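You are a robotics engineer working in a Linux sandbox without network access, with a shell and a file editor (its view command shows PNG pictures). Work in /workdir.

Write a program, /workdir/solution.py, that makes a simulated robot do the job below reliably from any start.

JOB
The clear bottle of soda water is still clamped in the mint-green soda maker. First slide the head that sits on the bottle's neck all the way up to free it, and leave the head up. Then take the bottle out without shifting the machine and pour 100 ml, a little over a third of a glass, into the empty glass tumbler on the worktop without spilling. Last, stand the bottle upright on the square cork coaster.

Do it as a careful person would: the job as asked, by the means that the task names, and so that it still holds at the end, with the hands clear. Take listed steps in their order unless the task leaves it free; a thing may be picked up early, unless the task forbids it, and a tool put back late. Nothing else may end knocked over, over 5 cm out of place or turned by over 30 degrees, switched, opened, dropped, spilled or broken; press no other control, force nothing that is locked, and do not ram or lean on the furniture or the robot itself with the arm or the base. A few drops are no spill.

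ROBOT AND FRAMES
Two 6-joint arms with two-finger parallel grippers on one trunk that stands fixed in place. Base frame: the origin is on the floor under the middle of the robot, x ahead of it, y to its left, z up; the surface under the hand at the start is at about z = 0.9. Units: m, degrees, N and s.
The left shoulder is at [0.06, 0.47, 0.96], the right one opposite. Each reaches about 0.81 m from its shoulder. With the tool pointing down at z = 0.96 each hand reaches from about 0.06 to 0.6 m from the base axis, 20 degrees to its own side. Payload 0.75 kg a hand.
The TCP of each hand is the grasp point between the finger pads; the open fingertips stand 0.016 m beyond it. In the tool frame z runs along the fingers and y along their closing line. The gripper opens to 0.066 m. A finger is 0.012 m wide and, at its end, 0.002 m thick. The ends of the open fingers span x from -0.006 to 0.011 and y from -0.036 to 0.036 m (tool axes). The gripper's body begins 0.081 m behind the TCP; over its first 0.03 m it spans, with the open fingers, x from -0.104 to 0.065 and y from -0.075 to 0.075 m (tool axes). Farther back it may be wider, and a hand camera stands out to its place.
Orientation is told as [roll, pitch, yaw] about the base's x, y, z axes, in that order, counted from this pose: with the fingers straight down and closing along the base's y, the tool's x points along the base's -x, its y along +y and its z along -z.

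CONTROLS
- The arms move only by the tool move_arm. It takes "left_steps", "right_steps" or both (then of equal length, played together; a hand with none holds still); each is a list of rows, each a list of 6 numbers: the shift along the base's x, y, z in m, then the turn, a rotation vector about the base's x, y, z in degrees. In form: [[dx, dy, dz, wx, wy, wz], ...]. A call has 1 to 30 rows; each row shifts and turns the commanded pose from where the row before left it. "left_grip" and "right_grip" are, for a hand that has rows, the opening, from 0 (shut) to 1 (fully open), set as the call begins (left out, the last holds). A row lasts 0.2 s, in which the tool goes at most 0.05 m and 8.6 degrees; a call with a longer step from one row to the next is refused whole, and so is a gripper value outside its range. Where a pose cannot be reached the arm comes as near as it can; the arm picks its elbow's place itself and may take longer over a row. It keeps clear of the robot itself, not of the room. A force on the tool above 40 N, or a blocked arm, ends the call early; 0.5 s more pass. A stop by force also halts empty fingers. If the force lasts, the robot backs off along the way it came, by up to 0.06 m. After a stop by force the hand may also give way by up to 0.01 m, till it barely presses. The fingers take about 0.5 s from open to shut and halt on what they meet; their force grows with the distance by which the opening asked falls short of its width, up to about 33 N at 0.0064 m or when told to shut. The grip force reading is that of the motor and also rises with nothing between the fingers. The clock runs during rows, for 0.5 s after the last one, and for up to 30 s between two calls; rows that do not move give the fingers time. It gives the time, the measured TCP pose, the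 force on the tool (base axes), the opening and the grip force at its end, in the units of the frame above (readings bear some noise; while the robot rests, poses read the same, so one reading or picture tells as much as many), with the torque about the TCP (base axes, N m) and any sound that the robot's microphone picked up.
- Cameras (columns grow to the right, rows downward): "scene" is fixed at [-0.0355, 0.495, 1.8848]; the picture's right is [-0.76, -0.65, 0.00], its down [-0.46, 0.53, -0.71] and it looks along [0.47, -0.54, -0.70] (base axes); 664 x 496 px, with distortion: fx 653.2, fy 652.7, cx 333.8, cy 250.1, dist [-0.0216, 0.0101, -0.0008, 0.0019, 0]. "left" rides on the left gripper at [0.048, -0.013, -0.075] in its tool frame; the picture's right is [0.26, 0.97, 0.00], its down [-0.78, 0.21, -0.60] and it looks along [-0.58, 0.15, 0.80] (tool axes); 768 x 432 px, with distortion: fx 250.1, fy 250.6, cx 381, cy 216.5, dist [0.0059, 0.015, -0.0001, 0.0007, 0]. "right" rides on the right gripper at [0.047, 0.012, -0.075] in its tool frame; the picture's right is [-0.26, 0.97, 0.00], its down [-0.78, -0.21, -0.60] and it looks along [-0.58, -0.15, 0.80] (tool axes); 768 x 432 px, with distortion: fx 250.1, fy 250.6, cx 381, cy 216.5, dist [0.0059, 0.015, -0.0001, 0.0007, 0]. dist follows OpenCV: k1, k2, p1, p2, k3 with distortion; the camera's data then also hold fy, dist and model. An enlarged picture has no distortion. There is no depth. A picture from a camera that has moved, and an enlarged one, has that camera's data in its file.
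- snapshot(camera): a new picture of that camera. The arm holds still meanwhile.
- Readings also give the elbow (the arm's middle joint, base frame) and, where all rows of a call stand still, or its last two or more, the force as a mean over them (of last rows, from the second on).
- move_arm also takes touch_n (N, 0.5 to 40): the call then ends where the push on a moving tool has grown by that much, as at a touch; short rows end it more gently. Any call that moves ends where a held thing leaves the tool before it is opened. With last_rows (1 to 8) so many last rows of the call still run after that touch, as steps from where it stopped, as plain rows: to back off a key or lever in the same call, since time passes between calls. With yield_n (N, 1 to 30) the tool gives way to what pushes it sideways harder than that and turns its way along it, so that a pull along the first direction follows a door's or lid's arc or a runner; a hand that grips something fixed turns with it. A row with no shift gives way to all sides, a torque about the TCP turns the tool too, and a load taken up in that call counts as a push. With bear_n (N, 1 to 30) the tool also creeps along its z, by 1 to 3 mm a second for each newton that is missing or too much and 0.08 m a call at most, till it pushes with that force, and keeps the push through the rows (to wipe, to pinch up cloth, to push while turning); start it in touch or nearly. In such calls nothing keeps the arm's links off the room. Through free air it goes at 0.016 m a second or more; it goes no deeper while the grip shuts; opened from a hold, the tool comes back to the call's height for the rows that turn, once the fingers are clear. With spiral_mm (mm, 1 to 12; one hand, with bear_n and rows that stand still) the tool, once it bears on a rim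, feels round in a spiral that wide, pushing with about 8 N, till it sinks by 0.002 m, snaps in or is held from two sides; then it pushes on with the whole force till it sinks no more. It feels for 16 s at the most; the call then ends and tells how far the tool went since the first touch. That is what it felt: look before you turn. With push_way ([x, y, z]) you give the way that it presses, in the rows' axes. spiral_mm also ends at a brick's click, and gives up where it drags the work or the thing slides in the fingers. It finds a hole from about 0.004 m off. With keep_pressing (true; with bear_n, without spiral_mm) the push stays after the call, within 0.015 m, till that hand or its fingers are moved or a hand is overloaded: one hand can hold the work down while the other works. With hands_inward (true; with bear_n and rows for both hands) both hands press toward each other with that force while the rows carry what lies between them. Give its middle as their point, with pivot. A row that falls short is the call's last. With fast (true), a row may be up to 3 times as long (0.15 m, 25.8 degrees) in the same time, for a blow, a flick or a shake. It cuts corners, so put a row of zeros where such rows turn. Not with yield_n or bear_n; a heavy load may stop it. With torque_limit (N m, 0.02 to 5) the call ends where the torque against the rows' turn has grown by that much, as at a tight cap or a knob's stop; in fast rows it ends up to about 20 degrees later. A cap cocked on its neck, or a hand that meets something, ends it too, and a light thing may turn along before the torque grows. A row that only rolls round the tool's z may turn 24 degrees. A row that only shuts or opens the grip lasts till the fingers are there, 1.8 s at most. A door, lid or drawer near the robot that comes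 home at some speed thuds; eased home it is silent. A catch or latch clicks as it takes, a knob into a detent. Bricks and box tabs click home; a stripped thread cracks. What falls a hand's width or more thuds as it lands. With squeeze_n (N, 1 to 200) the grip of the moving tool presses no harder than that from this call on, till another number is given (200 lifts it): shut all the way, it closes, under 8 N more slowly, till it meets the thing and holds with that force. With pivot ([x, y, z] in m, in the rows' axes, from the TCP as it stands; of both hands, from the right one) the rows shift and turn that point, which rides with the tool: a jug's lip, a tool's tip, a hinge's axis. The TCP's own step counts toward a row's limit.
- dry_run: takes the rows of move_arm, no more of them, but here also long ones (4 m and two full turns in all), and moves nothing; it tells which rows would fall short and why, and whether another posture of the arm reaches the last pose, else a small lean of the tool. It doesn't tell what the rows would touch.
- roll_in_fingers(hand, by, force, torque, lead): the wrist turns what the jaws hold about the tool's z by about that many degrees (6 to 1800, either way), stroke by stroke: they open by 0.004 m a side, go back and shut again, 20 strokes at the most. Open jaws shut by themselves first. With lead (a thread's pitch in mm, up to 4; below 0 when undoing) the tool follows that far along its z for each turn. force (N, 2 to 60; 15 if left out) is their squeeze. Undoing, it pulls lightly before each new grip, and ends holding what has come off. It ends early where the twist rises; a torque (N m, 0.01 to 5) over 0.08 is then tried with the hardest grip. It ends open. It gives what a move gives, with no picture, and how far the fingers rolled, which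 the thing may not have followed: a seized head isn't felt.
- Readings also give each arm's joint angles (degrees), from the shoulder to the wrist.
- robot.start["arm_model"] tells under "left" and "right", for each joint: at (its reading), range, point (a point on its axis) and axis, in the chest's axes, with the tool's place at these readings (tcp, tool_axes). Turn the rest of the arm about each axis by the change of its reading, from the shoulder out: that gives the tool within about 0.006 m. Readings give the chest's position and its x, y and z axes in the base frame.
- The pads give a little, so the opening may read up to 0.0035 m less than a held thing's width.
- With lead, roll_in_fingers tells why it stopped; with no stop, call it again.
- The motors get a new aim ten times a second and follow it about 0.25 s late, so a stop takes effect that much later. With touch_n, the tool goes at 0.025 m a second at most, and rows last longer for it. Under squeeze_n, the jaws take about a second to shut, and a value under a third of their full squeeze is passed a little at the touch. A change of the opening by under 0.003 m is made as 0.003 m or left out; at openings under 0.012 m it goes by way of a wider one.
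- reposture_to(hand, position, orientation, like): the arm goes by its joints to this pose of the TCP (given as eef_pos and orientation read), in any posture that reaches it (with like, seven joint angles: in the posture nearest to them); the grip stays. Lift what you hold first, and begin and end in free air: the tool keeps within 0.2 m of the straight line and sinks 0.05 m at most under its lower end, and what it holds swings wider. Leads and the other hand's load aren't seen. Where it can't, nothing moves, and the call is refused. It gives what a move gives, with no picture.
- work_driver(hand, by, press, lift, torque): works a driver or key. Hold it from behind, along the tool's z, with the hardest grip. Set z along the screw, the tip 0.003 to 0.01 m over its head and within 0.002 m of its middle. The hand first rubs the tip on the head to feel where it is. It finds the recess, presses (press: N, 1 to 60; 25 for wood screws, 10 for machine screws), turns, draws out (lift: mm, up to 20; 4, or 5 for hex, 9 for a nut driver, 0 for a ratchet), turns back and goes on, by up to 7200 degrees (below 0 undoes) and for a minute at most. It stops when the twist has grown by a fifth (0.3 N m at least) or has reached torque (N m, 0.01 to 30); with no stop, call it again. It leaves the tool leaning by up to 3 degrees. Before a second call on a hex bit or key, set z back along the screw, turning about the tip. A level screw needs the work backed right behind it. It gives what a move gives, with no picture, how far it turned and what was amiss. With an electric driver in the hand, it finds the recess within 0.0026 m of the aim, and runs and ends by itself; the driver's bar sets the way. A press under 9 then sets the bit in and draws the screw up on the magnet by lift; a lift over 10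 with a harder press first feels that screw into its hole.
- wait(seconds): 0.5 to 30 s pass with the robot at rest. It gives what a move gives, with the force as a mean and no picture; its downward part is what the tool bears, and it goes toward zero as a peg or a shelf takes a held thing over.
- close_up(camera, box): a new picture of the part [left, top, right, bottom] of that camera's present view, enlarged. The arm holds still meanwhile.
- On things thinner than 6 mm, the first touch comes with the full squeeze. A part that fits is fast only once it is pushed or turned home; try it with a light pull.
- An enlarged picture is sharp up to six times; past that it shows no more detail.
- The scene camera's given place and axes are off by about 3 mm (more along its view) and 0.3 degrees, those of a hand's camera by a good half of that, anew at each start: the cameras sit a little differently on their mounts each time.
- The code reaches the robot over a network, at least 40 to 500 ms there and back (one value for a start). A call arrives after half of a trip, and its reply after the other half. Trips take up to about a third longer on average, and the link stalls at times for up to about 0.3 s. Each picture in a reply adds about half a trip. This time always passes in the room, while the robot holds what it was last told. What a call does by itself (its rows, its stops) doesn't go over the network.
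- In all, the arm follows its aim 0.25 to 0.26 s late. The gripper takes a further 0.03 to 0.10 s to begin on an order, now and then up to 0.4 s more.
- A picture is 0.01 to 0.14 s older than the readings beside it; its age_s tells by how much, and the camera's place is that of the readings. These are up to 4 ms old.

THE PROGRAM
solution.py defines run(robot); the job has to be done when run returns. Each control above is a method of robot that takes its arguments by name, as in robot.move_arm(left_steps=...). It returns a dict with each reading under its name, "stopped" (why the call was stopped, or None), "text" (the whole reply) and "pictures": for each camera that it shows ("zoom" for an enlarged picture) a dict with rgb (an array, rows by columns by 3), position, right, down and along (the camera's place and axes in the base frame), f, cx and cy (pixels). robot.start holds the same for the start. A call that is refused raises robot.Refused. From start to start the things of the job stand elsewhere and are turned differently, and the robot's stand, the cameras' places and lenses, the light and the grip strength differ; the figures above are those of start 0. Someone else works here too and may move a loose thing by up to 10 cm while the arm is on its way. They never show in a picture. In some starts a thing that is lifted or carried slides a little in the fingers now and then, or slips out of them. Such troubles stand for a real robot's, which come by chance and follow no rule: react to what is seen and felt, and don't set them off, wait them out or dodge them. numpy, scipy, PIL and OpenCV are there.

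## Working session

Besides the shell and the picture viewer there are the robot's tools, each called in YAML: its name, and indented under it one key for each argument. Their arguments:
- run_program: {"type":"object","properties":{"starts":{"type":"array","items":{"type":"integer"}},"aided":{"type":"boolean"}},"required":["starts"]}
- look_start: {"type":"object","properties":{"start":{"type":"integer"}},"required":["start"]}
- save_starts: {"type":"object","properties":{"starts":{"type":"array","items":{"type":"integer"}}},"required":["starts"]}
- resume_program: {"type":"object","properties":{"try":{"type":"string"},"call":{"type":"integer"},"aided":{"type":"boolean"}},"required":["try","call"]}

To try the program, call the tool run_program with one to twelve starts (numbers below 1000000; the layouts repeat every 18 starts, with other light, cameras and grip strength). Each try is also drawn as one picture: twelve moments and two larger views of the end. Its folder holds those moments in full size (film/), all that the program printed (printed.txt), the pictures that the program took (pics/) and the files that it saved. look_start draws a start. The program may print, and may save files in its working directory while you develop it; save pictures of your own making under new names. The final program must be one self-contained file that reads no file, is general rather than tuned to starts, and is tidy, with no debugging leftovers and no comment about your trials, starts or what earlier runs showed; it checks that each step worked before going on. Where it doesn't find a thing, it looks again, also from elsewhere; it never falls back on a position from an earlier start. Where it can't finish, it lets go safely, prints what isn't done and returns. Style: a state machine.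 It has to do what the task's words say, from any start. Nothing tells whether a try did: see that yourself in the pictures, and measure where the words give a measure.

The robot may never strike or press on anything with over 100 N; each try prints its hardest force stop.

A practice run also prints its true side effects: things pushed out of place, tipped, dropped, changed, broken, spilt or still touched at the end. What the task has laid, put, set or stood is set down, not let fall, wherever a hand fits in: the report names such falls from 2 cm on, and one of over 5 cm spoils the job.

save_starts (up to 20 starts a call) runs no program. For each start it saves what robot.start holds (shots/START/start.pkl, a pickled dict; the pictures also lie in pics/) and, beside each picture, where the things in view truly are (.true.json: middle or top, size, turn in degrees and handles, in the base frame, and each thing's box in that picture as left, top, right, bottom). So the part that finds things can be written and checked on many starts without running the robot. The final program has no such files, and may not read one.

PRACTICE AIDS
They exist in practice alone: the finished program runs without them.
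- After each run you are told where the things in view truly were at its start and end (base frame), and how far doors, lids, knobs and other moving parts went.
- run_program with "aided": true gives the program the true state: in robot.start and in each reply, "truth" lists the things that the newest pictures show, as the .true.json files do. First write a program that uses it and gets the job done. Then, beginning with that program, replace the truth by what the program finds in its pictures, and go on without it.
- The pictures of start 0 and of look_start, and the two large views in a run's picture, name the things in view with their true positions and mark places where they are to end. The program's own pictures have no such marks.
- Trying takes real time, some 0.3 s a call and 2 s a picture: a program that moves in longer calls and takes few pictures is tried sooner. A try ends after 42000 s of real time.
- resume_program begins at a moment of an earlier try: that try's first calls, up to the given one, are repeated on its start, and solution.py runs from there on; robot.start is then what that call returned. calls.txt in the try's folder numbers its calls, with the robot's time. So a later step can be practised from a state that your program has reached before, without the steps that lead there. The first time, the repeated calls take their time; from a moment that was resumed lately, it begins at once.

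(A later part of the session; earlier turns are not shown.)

```bash
cd /workdir; ls; ls dev; wc -l dev/{base,reg,mach,shape,glass,find,arm,dbg,job,e6,main}.py; cat dev/build.sh; cat dev/lg.sh
```

```text
dev
pics
runs
shots
solution.py
start0
tab.py
w1.png
w2.png
w3.png
arm.py
base.py
build.sh
c1.py
c2.py
dbg.py
e1.py
e2.py
e3.py
e4.py
e5.py
e6.py
f1.py
f2.py
find.py
fr.py
fr2.py
fr3.py
g1.py
glass.py
job.py
job_026.py
job_old.py
k1.py
k2.py
k3.py
last_full.py
lg.sh
lib.py
m1.py
mach.py
main.py
mock.py
mont.py
ov.py
reg.py
shape.py
sol_027.py
t1.py
t10.py
t11.py
t12.py
t13.py
t14.py
t15.py
t2.py
t3.py
t4.py
t5.py
t6.py
t7.py
t8.py
t9.py
v1.py
v2.py
v3.py
v4.py
v5.py
w1.py
w2.py
w3.py
w4.py
w5.py
w6.py
w7.py
w8.py
w9.py
  123 dev/base.py
   94 dev/reg.py
  131 dev/mach.py
   61 dev/shape.py
  137 dev/glass.py
   89 dev/find.py
  205 dev/arm.py
   49 dev/dbg.py
  618 dev/job.py
   13 dev/e6.py
   12 dev/main.py
 1532 total
cd /workdir/dev; cat base.py reg.py mach.py shape.py glass.py find.py arm.py dbg.py job.py $1 > ../solution.py
# lg.sh dir [pattern]: compact log
sed -e 's/np.float64//g; s/np.int64//g; s/  */ /g; s/\[ /[/g; s/ \]/]/g; s/\. / /g; s/\.\]/]/g' $1/log.txt | grep -v "${3:-^$}" | grep "${2:-.}" | sed -e 's/ p=\[[^]]*\]//; s/ T=\[[^]]*\]//' | cut -c1-${W:-190}
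```

```bash
cd /workdir; cat dev/base.py dev/reg.py
```

```text
import copy
import itertools
import time
import cv2
import numpy as np
from scipy.ndimage import map_coordinates, maximum_filter1d
from scipy.optimize import least_squares, minimize
from scipy.spatial.transform import Rotation as Rot

UP = np.array([0.0, 0.0, 1.0])
TOOL_DOWN = np.diag([-1.0, 1.0, -1.0])


class Halt(Exception):
    """A step cannot be done or did not work."""


def unit(v):
    v = np.asarray(v, float)
    return v / np.linalg.norm(v)


def apart(a, b):
    return np.linalg.norm((a - b)[:2])


def turn(axis, degrees):
    return Rot.from_rotvec(unit(axis) * np.radians(degrees)).as_matrix()


def rotvec(R):
    return np.degrees(Rot.from_matrix(R).as_rotvec())


def heading(degrees):
    a = np.radians(degrees)
    return np.array([np.cos(a), np.sin(a), 0.0])


def tool_axes(azimuth, dip, roll=0.0):
    """Fingers point along the azimuth, dipped below level; roll 0 has the camera underneath."""
    return turn(UP, azimuth) @ turn([0, 1, 0], dip - 90) @ TOOL_DOWN @ turn(UP, roll)


def from_rpy(rpy):
    return Rot.from_euler('xyz', rpy, degrees=True).as_matrix() @ TOOL_DOWN


class Kin:
    """Forward and inverse kinematics of one arm, over its six real joints."""

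    def __init__(self, start, side):
        m = start['arm_model'][side]
        self.live = [i for i in range(7) if np.any(m['axis'][i])]
        self.at = np.array(m['at'], float)[self.live]
        self.range = np.array(m['range'], float)[self.live]
        self.point = np.array(m['point'], float)[self.live] + start['chest position']
        self.axis = np.array([unit(m['axis'][i]) for i in self.live])
        self.tcp = np.array(m['tcp'], float) + start['chest position']
        self.axes = Rot.from_matrix(np.array(m['tool_axes'], float).T).as_matrix()

    def chain(self, q):
        turns = Rot.from_rotvec(self.axis * np.radians(q - self.at)[:, None]).as_matrix()
        R, t, points, axes = np.eye(3), np.zeros(3), [], []
        for point, axis, Ri in zip(self.point, self.axis, turns):
            points.append(R @ point + t)
            axes.append(R @ axis)
            t = t + R @ (point - Ri @ point)
            R = R @ Ri
        return R @ self.tcp + t, R @ self.axes, np.array(points), np.array(axes)

    def fk(self, q):
        return self.chain(q)[:2]

    def jacobian(self, q):
        p, _, points, axes = self.chain(q)
        return np.c_[np.cross(axes, p - points), axes].T

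    def ik(self, p, R, seed):
        """The joint angles nearest to the seed that give this pose, or None."""
        q = np.array(seed, float)
        for _ in range(40):
            tcp, axes, points, lines = self.chain(q)
            e = np.r_[p - tcp, 0.2 * np.radians(rotvec(R @ axes.T))]
            if np.linalg.norm(e) < 2e-5:
                return q
            J = np.c_[np.cross(lines, tcp - points), 0.2 * lines].T
            dq = np.degrees(np.linalg.solve(J.T @ J + 1e-6 * np.eye(6), J.T @ e))
            q = np.clip(q + dq * min(1, 20 / np.abs(dq).max()), *self.range.T)
        return None


class Cam:
    def __init__(self, pic):
        self.rgb = pic.get('rgb')
        self.pos = np.array(pic['position'], float)
        u, _, vt = np.linalg.svd(np.array([pic['right'], pic['down'], pic['along']], float))
        self.R = u @ vt
        self.K = np.array([[pic['f'], 0, pic['cx']], [0, pic.get('fy', pic['f']), pic['cy']], [0, 0, 1.0]])
        self.dist = np.array(pic.get('dist', np.zeros(5)), float)

    def project(self, P):
        d = (np.asarray(P, float) - self.pos) @ self.R.T
        z = np.maximum(d[..., 2], 1e-4)
        x, y = d[..., 0] / z, d[..., 1] / z
        k1, k2, p1, p2, k3 = self.dist
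        r2 = np.minimum(x * x + y * y, 4.0)
        g = 1 + r2 * (k1 + r2 * (k2 + r2 * k3))
        xd = x * g + 2 * p1 * x * y + p2 * (r2 + 2 * x * x)
        yd = y * g + p1 * (r2 + 2 * y * y) + 2 * p2 * x * y
        return np.stack([self.K[0, 0] * xd + self.K[0, 2], self.K[1, 1] * yd + self.K[1, 2]], -1)

    def rays(self, uv):
        uv = np.asarray(uv, float)
        n = cv2.undistortPoints(uv.reshape(-1, 1, 2), self.K, self.dist).reshape(-1, 2)
        d = np.c_[n, np.ones(len(n))] @ self.R
        return (d / np.linalg.norm(d, axis=1, keepdims=True)).reshape(uv.shape[:-1] + (3,))

    def on_plane(self, uv, point, normal=UP):
        d = self.rays(uv)
        return self.pos + d * (((np.asarray(point, float) - self.pos) @ normal) / (d @ normal))[..., None]


TABLE_Z = 0.9


def moved(cam, x):
    """The camera shifted by x[:3] (m) and turned about its own place by x[3:] (radians)."""
    new = copy.copy(cam)
    new.pos = cam.pos + x[:3]
    new.R = cam.R @ Rot.from_rotvec(x[3:]).as_matrix().T
    return new


def box_around(cam, point, half):
    """The part of the picture that reaches so far above and below this point."""
    rows, columns = cam.rgb.shape[:2]
    size = np.array([columns / rows, 1]) * min(half * cam.K[0, 0] / ((point - cam.pos) @ cam.R[2]), rows / 2 - 1)
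    middle = np.clip(cam.project(point), size, [columns - 1, rows - 1] - size)
    return np.r_[middle - size, middle + size].astype(int).tolist()


def sample(cam, image, P):
    uv = cam.project(P).astype(np.float32)
    return cv2.remap(image, uv[..., 0], uv[..., 1], cv2.INTER_LINEAR)


class Worktop:
    """A map of the worktop's speckle, against which a hand camera is located."""
    CELL = 0.00125
    PATCH = 32

    def __init__(self, cams):
        xs, ys = np.arange(0.2, 0.8, self.CELL), np.arange(-0.65, 0.6, self.CELL)
        self.grid = np.stack(np.meshgrid(xs, ys, [TABLE_Z], indexing='ij'), -1)[:, :, 0]
        self.map = np.zeros(self.grid.shape[:2], np.float32)
        self.known = np.zeros(self.map.shape, bool)
        for cam in cams:
            speckle, good = self.flatten(cam)
            self.map[good] = speckle[good]
            self.known |= good

    def flatten(self, cam):
        rgb = sample(cam, cam.rgb, self.grid).astype(np.float32)
        ahead = (self.grid - cam.pos) @ cam.R[2] > 0.03
        grey = rgb.mean(2)
        smooth = cv2.GaussianBlur(rgb, (0, 0), 1.5)
        level = smooth.mean(2)
        good = ahead & (level > 70) & (np.ptp(smooth, axis=2) < 0.13 * level)
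        good = cv2.erode(good.astype(np.uint8), np.ones((5, 5), np.uint8)).astype(np.float32)
        def blur(sigma):
            return cv2.GaussianBlur(grey * good, (0, 0), sigma) / (cv2.GaussianBlur(good, (0, 0), sigma) + 1e-6)
        return np.clip(blur(1.0) / (blur(4.0) + 1) - 1, -0.1, 0.1) * good, good > 0

    def bare(self, point, radius):
        return self.known[np.linalg.norm(self.grid[..., :2] - point[:2], axis=2) < radius].mean() > 0.97

    def matches(self, cam, reach, least):
        speckle, good = self.flatten(cam)
        n = self.PATCH
        cover = cv2.boxFilter(good.astype(np.float32), -1, (n, n), anchor=(0, 0))
        seen, true = [], []
        for i in range(reach, good.shape[0] - n - reach, n // 2):
            for j in range(reach, good.shape[1] - n - reach, n // 2):
                if cover[i, j] < 0.85 or np.linalg.norm(self.grid[i, j] - cam.pos) > 0.65:
                    continue
                score = cv2.matchTemplate(self.map[i - reach:i + n + reach, j - reach:j + n + reach],
                                          speckle[i:i + n, j:j + n], cv2.TM_CCOEFF_NORMED)
                a, b = np.unravel_index(score.argmax(), score.shape)
                if score[a, b] < least or min(a, b) == 0 or max(a, b) == 2 * reach:
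                    continue
                fine = [peak_offset(*score[a - 1:a + 2, b]), peak_offset(*score[a, b - 1:b + 2]), 0]
                middle = self.grid[i, j] + np.array([1, 1, 0]) * (n - 1) / 2 * self.CELL
                seen.append(middle)
                true.append(middle + (np.array([a - reach, b - reach, 0]) + fine) * self.CELL)
        return np.reshape(seen, (-1, 3)), np.reshape(true, (-1, 3))

    def locate(self, cam):
        """The camera at its true place and the matched points, or None."""
        rng = np.random.default_rng(0)
        for reach, least, tolerance in ((44, 0.4, 0.003), (8, 0.45, 0.0015), (3, 0.5, 0.001)):
            seen, true = self.matches(cam, reach, least)
            if len(seen) < 12:
                return None
            H, agree = cv2.findHomography(seen[:, :2] * 1000, true[:, :2] * 1000, cv2.RANSAC, tolerance * 1000, maxIters=5000)
            if H is None or agree.sum() < 10:
                return None
            agree = agree.ravel() > 0
            uv, true = cam.project(seen[agree]), true[agree]
            fit = least_squares(lambda x: np.r_[(moved(cam, x).project(true) - uv).ravel(), x[:3] * 30, x[3:] * 5], np.zeros(6), loss='soft_l1', f_scale=0.5)
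            cam = moved(cam, fit.x)
        return cam, true, uv


def peak_offset(before, top, after):
    bend = before - 2 * top + after
    return 0.5 * (before - after) / bend if bend < 0 else 0.0
```

```bash
cd /workdir; sed -n 1,420p dev/job.py
```

```text
PORTION = 100.0             # ml
FIRST_TILT = 72.0           # degrees; no water runs yet, and from here on the wrist alone tilts the bottle
LAST_TILT = 105.0           # degrees; the bottle is empty
YIELD = 20.0                # ml that leave the bottle for each degree of tilt
SLIDE_LIMIT = 0.003         # after a longer slide in the fingers the bottle is gripped anew
WRIST = np.array([0, 0, 0, 1, 1, 1])
HOMES = {'left': (np.array([0.28, 0.29, 1.17]), tool_axes(-20, 25, 180)),
         'right': (np.array([0.33, -0.33, 1.19]), tool_axes(0, 30, 180))}


def level_posture(arm, point, swing):
    """A rough posture for a level hand at this point, turned outward from the arm's own bearing."""
    azimuth = arm.bearing(point) - arm.sign * swing / 2
    return np.array([-azimuth, 0, 110, -120, 50, -50.0]) if arm.sign > 0 else np.array([azimuth, 0, 110, 115, -60, 60.0])


class Job:
    """The state machine. Each state is a method that does one step, checks it and names the next state."""

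    def __init__(self, robot):
        self.robot = robot
        self.left, self.right = Arm(robot, 'left'), Arm(robot, 'right')
        self.scene = Cam(robot.start['pictures']['scene'])
        self.worktop = self.machine = self.tumbler = self.coaster = None
        self.views = []
        self.bottle = None                  # its foot, while it stands outside the machine
        self.holder = self.hold = None      # the arm that has the bottle, and how
        self.azimuth = 0.0                  # of the hand that pours
        self.tilt = self.furthest = FIRST_TILT
        self.poured = 0.0
        self.felt = None                    # how far the left finger felt the head rise
        self.at_machine = self.head_up = self.taken_out = self.filled = self.placed = False
        self.mishaps = 0

    # Looking

    def zoom(self, point, half):
        """An enlarged scene picture that reaches so far above and below this point."""
        return Cam(self.robot.close_up(camera='scene', box=box_around(self.scene, point, half))['pictures']['zoom'])

    def overlook(self, arm):
        """A picture of the worktop from this free hand, which nods at its home for it."""
        p, R = HOMES[arm.side]
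        self.go_home(arm)
        arm.go((p, turn(np.cross(UP, R[:, 2]), 25) @ R))
        cam = arm.look(self.worktop)
        arm.go((p, R))
        return cam

    def pictures_of(self, point, hands):
        """Pictures of this place from above and from these hands; then, if those do not do, from elsewhere."""
        yield [self.zoom(point + 0.05 * UP, 0.16)] + [arm.look(self.worktop) for arm in hands]
        cams = [arm.look(self.worktop) if arm is self.holder else self.overlook(arm) for arm in (self.left, self.right)]
        yield cams + [self.zoom(point + 0.05 * UP, 0.2)]

    def places(self, near=None):
        """Spots of the worktop where a loose thing can stand, all or those near a point."""
        spots = self.machine.at(lattice((-0.22, -0.75, 0), (0.1, 0.1, 0), 0.005))
        local = (spots - self.machine.origin) @ self.machine.axes
        keep = (local[:, 0] < BASE[0][0] - 0.025) | (local[:, 1] < BASE[0][1] - 0.025)
        return spots[keep if near is None else keep & (np.linalg.norm((spots - near)[:, :2], axis=1) < 0.15)]

    def locate(self, name, near, hands=(), needed=True):
        """Where the tumbler, the coaster or the standing bottle is now; unless a sight is needed, a hidden one keeps its place."""
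        for cams in self.pictures_of(near, hands):
            keep_cams(self, name, cams, near, self.places(near))
            if name == 'coaster':
                place, quality = find_coaster(cams, self.places(near))
            elif name == 'bottle':
                place, quality = find_vessel_again(cams, BOTTLE, self.places(near), near, self.tumbler + TUMBLER_POINTS)
            else:
                bottle = self.bottle + BOTTLE_POINTS if self.holder is None else self.hold.points(self.holder.pose())
                place, quality = find_vessel_again(cams, TUMBLER, self.places(near), near, bottle)
            note('locate', name, len(cams), place, round(quality, 2), place is not None and ((place - near) * 1000).round(1))
            if quality > 0.6:
                return place
            if quality > 0.3 and apart(place, near) < 0.008:
                return (place + near) / 2
        if needed:
            raise Halt(f'the {name} is not to be seen')
        return near

    def head_lift(self):
        """How far the head stands above its lowest place, or None if that cannot be seen."""
        cams = [self.zoom(self.machine.at([0, -0.05, 0.27]), 0.12), self.left.look(self.worktop)]
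        fits = [fit_machine(cams, Machine(*self.machine.pose[:3], lift), free=(0, 1, 2, 3)) for lift in np.linspace(0, HEAD_TRAVEL, 5)]
        machine, agreeing = max(fits, key=lambda fit: fit[1][2])
        note('head_lift', machine.pose, agreeing, [(round(m.lift, 4), a[2]) for m, a in fits])
        return machine.lift if agreeing[2] >= 15 and agreeing[1] >= 20 else None

    # Planning

    def room(self, points):
        """How far these points are from the machine and from the row of appliances that begins beside it."""
        local = (points - self.machine.origin) @ self.machine.axes
        beside = np.maximum.reduce([0.025 - local[:, 0], local[:, 1] + 0.2, local[:, 2] - 0.25])
        return min(machine_distance(points, self.machine), beside.min())

    def clearance(self, pose, hold=None):
        """How far the hand, and the bottle in it, are from the things on the worktop."""
        points = hand_points(pose, hold)
        vessels = [(self.tumbler, TUMBLER)] + ([] if self.bottle is None else [(self.bottle, BOTTLE)])
        return min(self.room(points), *(cylinder_distance(points, foot, *shape.max(0)) for foot, shape in vessels))

    def travel(self, arm, goal):
        """Joint angles along the lowest way to this pose that keeps clear, or None."""
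        begin, hold = arm.pose(), self.hold if arm is self.holder else None
        margin = min(0.02, self.clearance(begin, hold) - 0.003, self.clearance(goal, hold) - 0.003)
        for elbow, height, back in itertools.product((50, 30), (0, 0.245, 0.305), (0, 0.03, 0.06, 0.09, 0.12)):
            over = [(np.r_[max(p[0] - back, min(p[0], 0.305)), p[1], max(p[2], TABLE_Z + height)], R) for p, R in (begin, goal)]
            path = arm.path((over if height or back else []) + [goal])
            if path is None or min(q[2] for q in path) < min(elbow, path[0][2] - 3, path[-1][2] - 3):
                continue
            if all(self.clearance(arm.pose(q), hold) >= margin for q in path):
                note('travel', arm.side, height, back, round(margin, 3), round(min(q[2] for q in path)))
                return path
        return None

    def move(self, arm, goal, within=None):
        path = self.travel(arm, goal)
        if path is None:
            raise Halt(f'the {arm.side} hand finds no clear way')
        arm.follow(path)
        if within is not None:
            arm.settle(path[-1], within)

    def go_home(self, arm):
        if np.linalg.norm(arm.pose()[0] - HOMES[arm.side][0]) > 0.02:
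            self.move(arm, HOMES[arm.side])

    def neck_pose(self, arm, foot):
        """The clearance and the pose in which this arm best holds the neck of a bottle that stands there."""
        options = []
        for swing in range(20, 61, 10):
            R = tool_axes(arm.bearing(foot) + arm.sign * swing, 0, 180)
            pose = foot + GRIP_HEIGHT * UP - GRIP_SHORT * R[:, 2], R
            q = arm.solve(*pose, level_posture(arm, foot, swing))
            if q is not None and q[2] > 35:
                options.append((min(self.clearance(pose), 0.035) - abs(swing - 30) * 1e-4 - max(60 - q[2], 0) * 6e-4, pose))
        return max(options, key=lambda option: option[0], default=(-1, None))

    def parking_place(self):
        """A bare spot of the worktop that both hands reach."""
        options = []
        for local in itertools.product((-0.145, -0.125, -0.1), np.arange(-0.5, -0.03, 0.02), (0,)):
            foot = self.machine.at(local)
            room = min(apart(foot, self.tumbler) - 0.072, apart(foot, self.coaster) - 0.09, self.room(foot + BOTTLE_POINTS))
            if room > 0.02 and self.worktop.bare(foot, 0.05):
                room = min(room, self.neck_pose(self.left, foot)[0], self.neck_pose(self.right, foot)[0])
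                options.append((room - 0.02 * abs(foot[1] - 0.02), room, foot))
        _, room, foot = max(options, key=lambda option: option[0], default=(0, 0, None))
        if room < 0.008:
            raise Halt('there is no free place to hand the bottle over')
        return foot

    def steadying_posture(self):
        """The right arm's posture with its fingertips on the column's top, beside the gas button."""
        tip = self.machine.at([-0.0295, -0.139, 0.335])
        for dip in range(20, -12, -2):
            R = tool_axes(self.right.bearing(tip), dip, 166)
            q = self.right.solve(tip - 0.016 * R[:, 2], R, np.array([50, 40, 50, 0, 30, 160.0]))
            if q is not None and q[2] > 19:
                return q
        raise Halt('the right hand cannot reach the machine to steady it')

    def steadying_outlook(self):
        """The right hand's position, axes and rough posture a little short of the column."""
        q = self.steadying_posture()
        p, R = self.right.pose(q)
        return p - 0.09 * R[:, 2] + 0.02 * UP, R, q

    def pouring_pose(self, azimuth, tilt):
        """The tool pose with the bottle tilted so far to the left, its neck coming down over the tumbler's rim."""
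        tilts = (0, 30, 55, FIRST_TILT)
        before, above = np.interp(tilt, tilts, (0.106, 0.084, 0.043, 0.026)), np.interp(tilt, tilts, (0.09, 0.081, 0.062, 0.044))
        neck = self.tumbler + (TUMBLER[-1, 0] + above) * UP - before * heading(azimuth + 90)
        return self.hold.pose(neck, turn(heading(azimuth), -tilt) @ tool_axes(azimuth, 0, 180), GRIP_HEIGHT * UP)

    def pouring_azimuths(self):
        """The directions in which the right hand can pour, those with more room and a bent elbow first."""
        right, options = self.right, []
        for azimuth in range(-40, 51, 10):
            swing = right.bearing(self.tumbler) - azimuth
            poses = [self.pouring_pose(azimuth, tilt) for tilt in (0, 30, 55, FIRST_TILT, LAST_TILT)]
            seed = right.solve(*poses[0], level_posture(right, poses[0][0], swing)) if swing > 20 else None
            path = None if seed is None else right.path(poses[1:], seed=seed, spin=8)
            if path is not None and -92 < min(q[4] for q in path) and max(q[4] for q in path) < -12:
                room = min(self.room(hand_points(right.pose(q), self.hold)) for q in path)
                if room > 0.008:
                    options.append((min(room, 0.025) - 4e-4 * max(60 - min(q[2] for q in path), 0) - 1e-4 * abs(azimuth), azimuth))
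        note('azimuths', [(round(merit, 4), azimuth) for merit, azimuth in sorted(options, reverse=True)])
        return [azimuth for _, azimuth in sorted(options, reverse=True)]

    def watch_tumbler(self):
        """Put the left hand where its camera sees the tumbler from the side, past the right hand."""
        height, reach = 0.17, 0.26
        for azimuth in (-35, -25, -45, -15, -55, -5, -65):
            R = tool_axes(azimuth, np.degrees(np.arctan2(height - 0.03, reach)) - 17, 180)
            eye = self.tumbler + height * UP - reach * heading(azimuth)
            if azimuth < self.azimuth - 22 and machine_distance(np.linspace(eye, self.tumbler, 20), self.machine) > 0.028:
                path = self.travel(self.left, (eye - R @ [0.048, -0.013, -0.075], R))
                if path is not None and path[-1][4] > 15:
                    note('watch', azimuth, path[-1].round())
                    self.left.follow(path)
                    return
        raise Halt('the left hand cannot get a view of the tumbler')

    # Handling the head and the bottle

    def steady_machine(self):
        """Press the shut fingers of the right hand on the column's top."""
        right = self.right
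        right.assume(*self.steadying_outlook())
        self.machine, _ = fit_machine(self.views + [right.look(self.worktop)], self.machine)
        above = self.steadying_posture() - [0, 1.8, 0, 0, 0, 0]
        right.grip(0.0, 3)
        self.at_machine = True
        for _ in range(4):
            right.stride(above)
            log(right, 'Rabove', *right.pose(above))
            if np.linalg.norm(right.pose()[0] - right.pose(above)[0]) < 0.005:
                break
        on = right.q + [0, 1.8, 0, 0, 0, 0]
        right.glide(on, step=0.005, free=False)
        log(right, 'Ron', *right.pose(on))
        right.bear(on, -8, [0, 1, 0, 0, 0, 0], 10)
        log(right, 'Rpress', *right.pose(on))

    def push_head_up(self):
        """Lift the head from beneath with one finger, by turning the wrist; tells how far it was felt to rise."""
        left, machine = self.left, self.machine
        R = tool_axes(machine.pose[2] - 12, -2, 270)
        ahead = R[:, 2]
        p = machine.at([-0.012, -0.055, 0.248 + machine.lift])
        left.go((p - 0.08 * ahead, R), within=0.002)
        left.go((p, R), step=0.01, within=0.0015)
        left.go((p + 0.005 * UP, R), step=0.005, free=False)
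        wrist, seed = p + 0.005 * UP - 0.2 * ahead, left.q

        def finger():
            tcp, axes = left.pose()
            return (tcp + 0.016 * axes[:, 2])[2] - 0.033 * abs(axes[2, 1]) - TABLE_Z - HEAD[0][2]

        def posture(rise):
            axes = turn(np.cross(ahead, UP), np.degrees(rise / 0.218)) @ R
            q = left.solve(wrist + 0.2 * axes[:, 2], axes, seed)
            if q is None:
                raise Halt('the left wrist cannot turn far enough')
            return q
        left.bear(posture(0), 13, np.sign(posture(0.03) - posture(0)) * WRIST)
        offset = np.clip(finger() - machine.lift, -0.004, 0.001)
        log(left, 'preload %.1f' % (finger() * 1000))
        rise, trail = 0.0, []
        for count in range(16):
            rest = HEAD_TRAVEL + 0.001 + offset - finger()
            trail.append((rise, rest))
            stalled = rest < 0.008 and any(rise - before > 0.0035 and was - rest < 0.001 for before, was in trail)
            if rest < 0.0002 or stalled or rise > 0.08:
                break
            step = np.clip(rest - 0.004 if rest > 0.008 else 0.7 * rest, 0.0013, 0.006 if count < 2 else 0.014)
            left.send([left.aim_for(posture(rise + step * t)) for t in eased(step / 0.003)])
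            rise += step
            log(left, 'rise %.1f finger %.1f' % (rise * 1000, finger() * 1000))
        return finger() - offset

    def leave_machine(self):
        """Draw the left finger out from under the head, and lift the right hand off the column."""
        left, right = self.left, self.right
        if apart(left.pose()[0], self.machine.at([-0.012, -0.055, 0])) < 0.06:
            p, R = left.pose()
            left.bear(left.q, 0, -left.way * WRIST, 6)
            left.go((p - 0.007 * UP, R), step=0.005, free=False)
            left.go((p - 0.007 * UP - 0.09 * R[:, 2], R), step=0.015)
            log(left, 'back')
        if right.load:
            right.bear(right.q, 0, [0, -1, 0, 0, 0, 0], 8)
            right.glide(right.q - [0, 2, 0.5, 0, 0, 0], step=0.005, free=False)
            log(right, 'Roff')
        right.stride(right.solve(*self.steadying_outlook()))
        log(right, 'Rback')

    def grip_neck(self, arm, p, R):
        """Shut the fingers on the neck; their gap tells whether they sit at the right height."""
        for last in (False, False, True):
            arm.go((p, R), step=0.01, within=0.0012)
            log(arm, 'at neck', p, R)
            arm.grip(0.0, 6)
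            log(arm, 'shut', p, R)
            if not 0.028 < arm.gap < 0.042:
                raise Halt("the fingers did not shut on the bottle's neck")
            if last or abs(arm.gap - GRIP_GAP) < 0.0011:
                return
            p = np.r_[p[:2], arm.pose()[0][2] + (arm.gap - GRIP_GAP) / 0.8]
            arm.grip(1.0, 4)

    def pick(self, arm, pose, foot, height):
        """Grip the neck in this pose and lift the bottle; if it slides, put it down and grip anew."""
        for _ in range(4):
            if arm.gap < 0.06:
                raise Halt(f'the {arm.side} hand is not open')
            self.grip_neck(arm, *pose)
            self.holder, self.hold, self.bottle = arm, Hold(arm.pose(), foot, arm.gap), None
            arm.load, arm.load_place = BOTTLE_WEIGHT, self.hold.foot + self.hold.axes @ (0.05 * UP)
            arm.go((arm.pose()[0] + height * UP, pose[1]), step=0.005)
            log(arm, 'lift')
            if self.slide() < SLIDE_LIMIT:
                return
            self.let_go(foot, pose[1])
        raise Halt('the bottle keeps sliding in the fingers')

    def slide(self):
        """How far the bottle has slid down since it was gripped; the hold is brought up to date."""
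        arm, hold = self.holder, self.hold
        if arm.gap < 0.02:
            raise Halt('the bottle has slipped out of the fingers')
        if hold.gap - arm.gap > 0.0007:
            p, R = arm.pose()
            mouth, quality = find_mouth(arm.close_up_of(p + R @ [0.014, 0, 0], 0.025), (p, R))
            expected = hold.foot + hold.axes @ (BOTTLE[-1, 0] * UP)
            further = max(expected[0] - mouth[0], 0) if quality > 0.25 else 2.5 * (hold.gap - arm.gap)
            note('slide', (mouth * 1000).round(1), round(quality, 2), (expected * 1000).round(1), hold.gap, arm.gap, further)
            hold.foot, hold.slid, hold.gap = hold.foot - further * hold.axes[:, 2], hold.slid + further, arm.gap
        return hold.slid

    def release(self):
        arm = self.holder
        arm.load, arm.load_place = 0.0, np.zeros(3)
        self.holder = self.hold = None
        arm.grip(1.0, 5)

    def let_go(self, foot, R):
        """Lower the bottle till it stands there, and open the fingers."""
        arm, pose = self.holder, self.hold.pose(foot, R)
        path = arm.path([pose], step=0.005)
        if path is None:
            raise Halt(f'the {arm.side} hand cannot lower the bottle')
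        arm.follow(path, free=False)
        log(arm, 'touch', *pose)
        arm.bear(path[-1], 0, arm.way, 4)
        self.release()
        log(arm, 'open', *pose)

    def hover(self, foot):
        """Carry the bottle to just above this place; tells the tool's axes there."""
        _, pose = self.neck_pose(self.holder, foot)
        if pose is None:
            raise Halt(f'the {self.holder.side} hand does not reach the place for the bottle')
        self.slide()
        self.move(self.holder, self.hold.pose(foot + 0.018 * UP, pose[1]), within=0.002)
        log(self.holder, 'hover')
        return pose[1]

    def set_down(self, foot, axes):
        arm = self.holder
        self.slide()
        self.let_go(foot, axes)
        self.bottle = foot
        p, R = arm.pose()
        arm.go((p + 0.06 * UP - 0.02 * R[:, 2], R), step=0.015)
        self.go_home(arm)

    def tilt_to(self, tilt, rate, rest=0):
        change, self.tilt = tilt - self.tilt, tilt
        self.right.roll(-change, rate, rest)

    def glimpse(self):
        return self.left.close_up_of(self.tumbler + 0.06 * UP, 0.075)

    def trickle(self, gauge):
        """Tilt on in steps, so that the flow dies down as the level in the tumbler nears the portion."""
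        gain, flowing, gap = 0.0, False, self.right.gap
        while self.poured + 0.3 * gain < PORTION - 4:
            if self.tilt > LAST_TILT:
                raise Halt('no more water comes')
            if abs(self.right.gap - gap) > 0.003:
                raise Halt('the bottle has moved in the fingers')
            wanted = np.clip(0.55 * (PORTION - self.poured), 4, 30)
            self.tilt_to(self.tilt + np.clip(gain / YIELD + (wanted - gain) / 12, 0, 2.5), 1.0, 4)
            self.furthest, cam = self.tilt, self.glimpse()
            seen = gauge.read(cam, self.poured - 6, self.poured + 65)
            gain = wanted * flowing if seen is None else max(seen - self.poured, 0)
            self.poured = self.poured + gain if seen is None else seen
            flowing |= gauge.stirred(cam) or gain > 3
            log(self.right, 'tilt %.2f seen %s poured %.1f' % (self.tilt, seen and round(seen, 1), self.poured))
            if seen is None and flowing and self.poured > PORTION - 25:
                return

    # States

    def survey(self):
        """Find the things, and calibrate both arms against the worktop as the scene camera sees it."""
        left, right = self.left, self.right
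        aside = np.array([-0.01, -0.02, 0.01]) * self.mishaps
        left.assume(aside + [0.28, 0.17, 1.18], tool_axes(-25, 30, 180), [70, -19, 110, -52, 53, -115])
        first, self.scene = self.scene, Cam(self.robot.snapshot(camera='scene')['pictures']['scene'])
        self.machine = find_machine([self.scene, first]) or find_machine([self.scene]) or find_machine([first])
        if self.machine is None:
            raise Halt('the soda maker is not to be seen')
        right.assume(aside + [0.33, -0.26, 1.18], tool_axes(60, 28, 180), [17, -32, 117, 49, 53, 122])
        above = [first, self.scene] + [self.zoom(self.machine.at([-0.08, y, 0]), 0.16) for y in (-0.15, -0.42)]
        self.worktop = Worktop(above)
        near = [left.look(self.worktop), right.look(self.worktop)]
        left.assume(aside + [0.30, 0.05, 1.16], tool_axes(-30, 20, 230), [77, -4, 101, -69, 47, -160])
        near.append(left.look(self.worktop))
        left.assume(self.machine.at([-0.17, 0.03, 0.2]), tool_axes(-15, 3, 180), [55, -20, 140, -120, 45, -50])
        near.append(left.look(self.worktop))
        right.assume(aside + [0.33, -0.14, 1.2], tool_axes(25, 30, 90), [60, -15, 105, -40, 50, 130])
        near.append(right.look(self.worktop))
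        note('calibration', left.errors[:6].round(1), right.errors[:6].round(1), [len(s[2]) for s in left.sightings], [len(s[2]) for s in right.sightings])
        if not left.sightings or not right.sightings:
            raise Halt("a hand's camera does not know the worktop again")
        self.views = above + near
        self.machine, _ = fit_machine(self.views, self.machine)
        tumbler, clear = find_vessel([self.scene] + near, TUMBLER, self.places())
        coaster, plain = find_coaster([self.scene] + near, self.places())
        note('things', self.machine.pose, tumbler, round(clear, 2), coaster, round(plain, 2))
        if clear < 0.55 or plain < 0.55:
            raise Halt('the tumbler or the coaster is not to be seen')
```

```bash
cd /workdir; sed -n 420,620p dev/job.py; cat dev/main.py dev/e6.py dev/dbg.py
```

```text
            raise Halt('the tumbler or the coaster is not to be seen')
        self.tumbler, self.coaster = tumbler, coaster
        return 'raise_head'

    def raise_head(self):
        """The right hand holds the light machine down while the left slides the head up."""
        self.felt = None
        self.steady_machine()
        self.felt = self.push_head_up()
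        return 'check_head'

    def check_head(self):
        """Take both hands off the machine, and see how far the head has risen."""
        self.leave_machine()
        lifts = [lift for lift in (self.felt, self.head_lift()) if lift is not None]
        if not lifts:
            raise Halt("the machine's head is not to be seen")
        self.at_machine = False
        if min(lifts) < HEAD_TRAVEL - 0.005:
            self.machine = Machine(*self.machine.pose[:3], max(np.mean(lifts) - 0.003, 0))
            raise Halt('the head is not all the way up')
        self.machine, self.head_up = Machine(*self.machine.pose[:3], HEAD_TRAVEL), True
        return 'take_out'

    def take_out(self):
        """The left hand lifts the bottle by its neck out of the seat and draws it forward."""
        left, right = self.left, self.right
        if right.q[3] < 45:
            home = right.solve(*HOMES['right'], np.array([45, 0, 110, 110, -60, 90.0]))
            right.glide(np.r_[(right.q[:3] + home[:3]) / 2, 0, -15, right.q[5]], step=0.03, spin=5)
            right.glide(home, step=0.04, spin=7, grip=1.0)
            right.look(self.worktop)
        neck = self.machine.at([0, 0, SEAT_HEIGHT + GRIP_HEIGHT])
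        R = tool_axes(max(self.machine.pose[2] - 15, left.bearing(neck) + 20), 0, 180)
        ahead = R[:, 2]
        left.go((neck - 0.11 * ahead, R), within=0.002)
        self.machine, agreeing = fit_machine([left.look(self.worktop), self.zoom(neck, 0.17)], self.machine)
        note('machine', self.machine.pose, agreeing)
        if agreeing.sum() < 40:
            raise Halt('the soda maker is not where it stood')
        foot = self.machine.at([0, 0, SEAT_HEIGHT])
        self.pick(left, (foot + GRIP_HEIGHT * UP, R), foot, 0.022)
        ways = [(left.pose()[0] - length * ahead, R) for length in (0.135, 0.11, 0.085)]
        left.go(max(ways, key=lambda pose: min(self.clearance(pose, self.hold), 0.012)), step=0.0125)
        log(left, 'out')
        self.taken_out = True
        return 'park'

    def park(self):
        """Stand the bottle on a free spot, for the right hand to take it."""
        self.go_home(self.right if self.holder is self.left else self.left)
        self.tumbler = self.locate('tumbler', self.tumbler, needed=False)
        self.coaster = self.locate('coaster', self.coaster, needed=False)
        foot = self.parking_place()
        note('park', foot)
        self.set_down(foot, self.hover(foot))
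        return 'pick_up'

    def pick_up(self):
        """Take the standing bottle by its neck, with the right hand if that reaches it."""
        self.bottle = self.locate('bottle', self.bottle, needed=False)
        self.tumbler = self.locate('tumbler', self.tumbler, needed=False)
        arm = self.right if self.neck_pose(self.right, self.bottle)[0] > 0.003 else self.left
        room, pose = self.neck_pose(arm, self.bottle)
        if room < 0.003:
            raise Halt('no hand reaches the bottle')
        p, R = pose
        self.move(arm, (p + 0.05 * UP - 0.05 * R[:, 2], R), within=0.003)
        before, self.bottle = self.bottle, self.locate('bottle', self.bottle, [arm])
        if apart(before, self.bottle) > 0.015 or np.linalg.norm(arm.pose()[0] - p) > 0.1:
            raise Halt('the bottle is not where it stood')
        foot = np.r_[self.bottle[:2], TABLE_Z + COASTER_HEIGHT * (apart(self.bottle, self.coaster) < COASTER_SIDE / 2)]
        p = foot + GRIP_HEIGHT * UP - GRIP_SHORT * R[:, 2]
        arm.go((p - 0.03 * R[:, 2] + 0.003 * UP, R), step=0.015)
        self.pick(arm, (p, R), foot, 0.02)
        return self.next_state()

    def aim(self):
        """Bring the upright bottle beside the tumbler, and the left camera to where it sees the level."""
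        self.go_home(self.left)
        self.tumbler = self.locate('tumbler', self.tumbler, needed=False)
        for self.azimuth in self.pouring_azimuths():
            path = self.travel(self.right, self.pouring_pose(self.azimuth, 0))
            if path is not None:
                break
        else:
            raise Halt('the right hand cannot bring the bottle over the tumbler')
        self.right.follow(path)
        log(self.right, 'beside', *self.pouring_pose(self.azimuth, 0))
        if self.slide() > SLIDE_LIMIT:
            return 'park'
        self.watch_tumbler()
        before, self.tumbler = self.tumbler, self.locate('tumbler', self.tumbler, [self.left])
        if apart(before, self.tumbler) > 0.015 or apart(self.left.pose()[0], HOMES['left'][0]) < 0.02:
            raise Halt('the tumbler is not where it stood')
        return 'pour'

    def pour(self):
        """Pour while the left camera reads the level; check it at rest, and top up if it falls short."""
        right = self.right
        try:
            self.tilt = FIRST_TILT
            right.go(*[self.pouring_pose(self.azimuth, tilt) for tilt in (30, 55, FIRST_TILT)], spin=4, within=0.003)
            log(right, 'tilted', *self.pouring_pose(self.azimuth, FIRST_TILT))
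            gauge = Gauge(self.glimpse(), self.tumbler)
            note('gauge', ((gauge.foot - self.tumbler) * 1000).round(1), round(gauge.quality, 2))
            keep_gauge(self, gauge)
            if gauge.quality < 0.2:
                raise Halt('the tumbler does not show under the bottle')
            self.furthest -= 5
            for _ in range(3):
                if self.furthest - 1.5 > self.tilt:
                    self.tilt_to(self.furthest - 1.5, 1.5)
                self.trickle(gauge)
                self.tilt_to(self.tilt - 7, 3.0, 8)
                self.poured = gauge.read(self.glimpse(), self.poured - 50, self.poured + 50) or self.poured
                log(right, 'at rest %.1f' % self.poured)
                if self.poured > PORTION - 8:
                    break
            self.filled = True
        finally:
            if right.gap > 0.02:
                self.tilt_to(FIRST_TILT, 3.0)
                right.go(*[self.pouring_pose(self.azimuth, tilt) for tilt in (55, 30, 0)], spin=4)
                log(right, 'upright')
        return 'stand'

    def stand(self):
        """Stand the bottle on the coaster."""
        self.go_home(self.left)
        self.coaster = self.locate('coaster', self.coaster, needed=False)
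        axes = self.hover(self.coaster)
        before, self.coaster = self.coaster, self.locate('coaster', self.coaster, needed=False)
        if apart(before, self.coaster) > 0.008:
            raise Halt('the coaster is not where it lay')
        self.set_down(self.coaster, axes)
        return 'check'

    def check(self):
        """With both hands away, see that the bottle stands upright on the coaster."""
        self.bottle = self.locate('bottle', self.bottle, [self.right])
        self.coaster = self.locate('coaster', self.coaster, [self.right])
        if apart(self.bottle, self.coaster) > 0.02:
            raise Halt('the bottle does not stand on the coaster')
        self.placed = True
        return None

    def next_state(self):
        if self.coaster is None:
            return 'survey'
        if not self.head_up:
            return 'check_head' if self.at_machine else 'raise_head'
        if self.holder is None:
            return 'take_out' if self.bottle is None else 'pick_up'
        if self.holder is self.left:
            return 'park'
        return 'stand' if self.filled else 'aim'

    def recover(self):
        """After a mishap: see whether the bottle is still held, and draw the empty hands back."""
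        arm = self.holder
        if arm is not None:
            arm.grip(0.0, 3)
            if arm.gap < 0.02:
                foot = np.r_[self.hold.points(arm.pose(), np.zeros(3))[:2], TABLE_Z]
                self.bottle = foot if apart(foot, self.machine.origin) > 0.03 else None
                self.release()
        if self.head_up:
            for arm in (self.left, self.right):
                if arm is not self.holder and arm.q[4] * arm.sign > 0:
                    self.draw_back(arm)
        return self.next_state()

    def draw_back(self, arm):
        """Open this hand, back it away from the bottle and take it home."""
        arm.grip(1.0, 5)
        p, R = arm.pose()
        if apart(p, self.machine.origin if self.bottle is None else self.bottle) < 0.06:
            arm.go((p - 0.07 * R[:, 2], R), step=0.015)
        self.go_home(arm)

    def give_up(self):
        """Stand the bottle down where that is safe, and leave it."""
        self.recover()
        if self.at_machine:
            self.leave_machine()
        if self.holder is not None:
            self.coaster = self.locate('coaster', self.coaster, needed=False)
            foot = self.coaster if self.holder is self.right else self.parking_place()
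            self.set_down(foot, self.hover(foot))
        return None

    def report(self):
        steps = {'the head is not up': self.head_up,
                 'the bottle is not out of the machine': self.taken_out,
                 f'the tumbler holds {self.poured:.0f} ml instead of {PORTION:.0f}': self.filled and abs(self.poured - PORTION) < 15,
                 'the bottle was not seen standing on the coaster': self.placed}
        missing = [text for text, done in steps.items() if not done]
        print('Not done: ' + '; '.join(missing) + '.' if missing else f'Done, with {self.poured:.0f} ml in the tumbler.')


def run(robot):
    job, state = Job(robot), 'survey'
    while state is not None:
        try:
            state = getattr(job, state)()
        except (Halt, robot.Refused) as mishap:
            print(f'{state}: {mishap}')
            job.mishaps += 1
            state = None if state == 'give_up' else 'recover' if job.mishaps <= 8 else 'give_up'
    job.report()
RESUME=None
STOP=None
def run(robot):
    job,state=restore(RESUME,robot) if RESUME else (Job(Counted(robot)),'survey')
    while state is not None and state!=STOP:
        keep(job,state)
        try:
            state = getattr(job, state)()
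        except (Halt, robot.Refused) as mishap:
            print(f'{state}: {mishap}'); note('!!',state,mishap); log(job.left,'L'); log(job.right,'R')
            job.mishaps += 1
            state = None if state == 'give_up' else 'recover' if job.mishaps <= 8 else 'give_up'
    keep(job,'end'); job.report()
import pickle,os
T0=os.times().elapsed
np.set_printoptions(suppress=True,precision=4,linewidth=200)
def log(A,tag,p=None,R=None):
    tp,tR=A.pose(); s=f"{tag}: t={A.reply['time_s']} p={tp.round(4)}"
    if p is not None: s+=f" err={((tp-p)*1000).round(1)}"
    if R is not None: s+=f" rot={rotvec(tR@R.T).round(1)}"
    s+=f" q={A.q.round(0)} gap={A.gap} F={A.force.round(0)}"
    for t in A.reply.get('truth',[]):
        if t['name']=='soda bottle': s+=f" B={t['centre']} tilt={t['tilt']}"
        if t['name']=='tumbler': s+=f" T={t['centre'][:2]}"
        if t['name']=='soda maker head': s+=f" head={t['now']} {t['centre'][:2]}"
    note(s)
def note(*a):
    with open('log.txt','a') as f: print(*a,file=f)
TRUTH={}
def keep_gauge(job,gauge): pickle.dump((job.robot.n,vars(gauge),job.tumbler),open(f'gauge_{job.robot.n}.pkl','wb'))
def keep_cams(job,name,cams,near,places): pickle.dump((name,[vars(c) for c in cams],near,places,dict(TRUTH)),open(f'cams_{job.robot.n}_{name}.pkl','wb'))
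class Counted:
    def __init__(self,robot,n=0): self._r=robot; self.n=n; self.start=robot.start; self.Refused=robot.Refused
    def __getattr__(self,k):
        f=getattr(self._r,k)
        def g(**kw):
            self.n+=1; r=f(**kw)
            if 'truth' in r: TRUTH.update({t['name']:t for t in r['truth']})
            return r
        return g
def keep(job,state):
    r=job.robot; job.robot=job.left.robot=job.right.robot=None
    views=job.views
    if state not in ('raise_head',): job.views=[]
    def plain(o):
        if isinstance(o,(Job,Arm,Kin,Cam,Worktop,Machine,Hold)): return ('obj',type(o).__name__,{k:plain(v) for k,v in vars(o).items()})
        if isinstance(o,list): return [plain(v) for v in o]
        if isinstance(o,tuple): return tuple(plain(v) for v in o)
        return o
    holder=job.holder; job.holder=holder and holder.side
    pickle.dump((r.n,state,plain(job)),open(f'state_{r.n}_{state}.pkl','wb')); job.holder=holder; job.views=views
    job.robot=job.left.robot=job.right.robot=r; note('==',state,'call',r.n,'wall',round(os.times().elapsed-T0))
def restore(path,robot):
    n,state,d=pickle.load(open(path,'rb'))
    def build(o):
        if isinstance(o,tuple) and len(o)==3 and isinstance(o[0],str) and o[0]=='obj':
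            c=globals()[o[1]]; x=c.__new__(c); x.__dict__.update({k:build(v) for k,v in o[2].items()}); return x
        if isinstance(o,list): return [build(v) for v in o]
        if isinstance(o,tuple): return tuple(build(v) for v in o)
        return o
    job=build(d); job.robot=job.left.robot=job.right.robot=robot and Counted(robot,n); job.holder=job.holder and getattr(job,job.holder)
    return job,state
```

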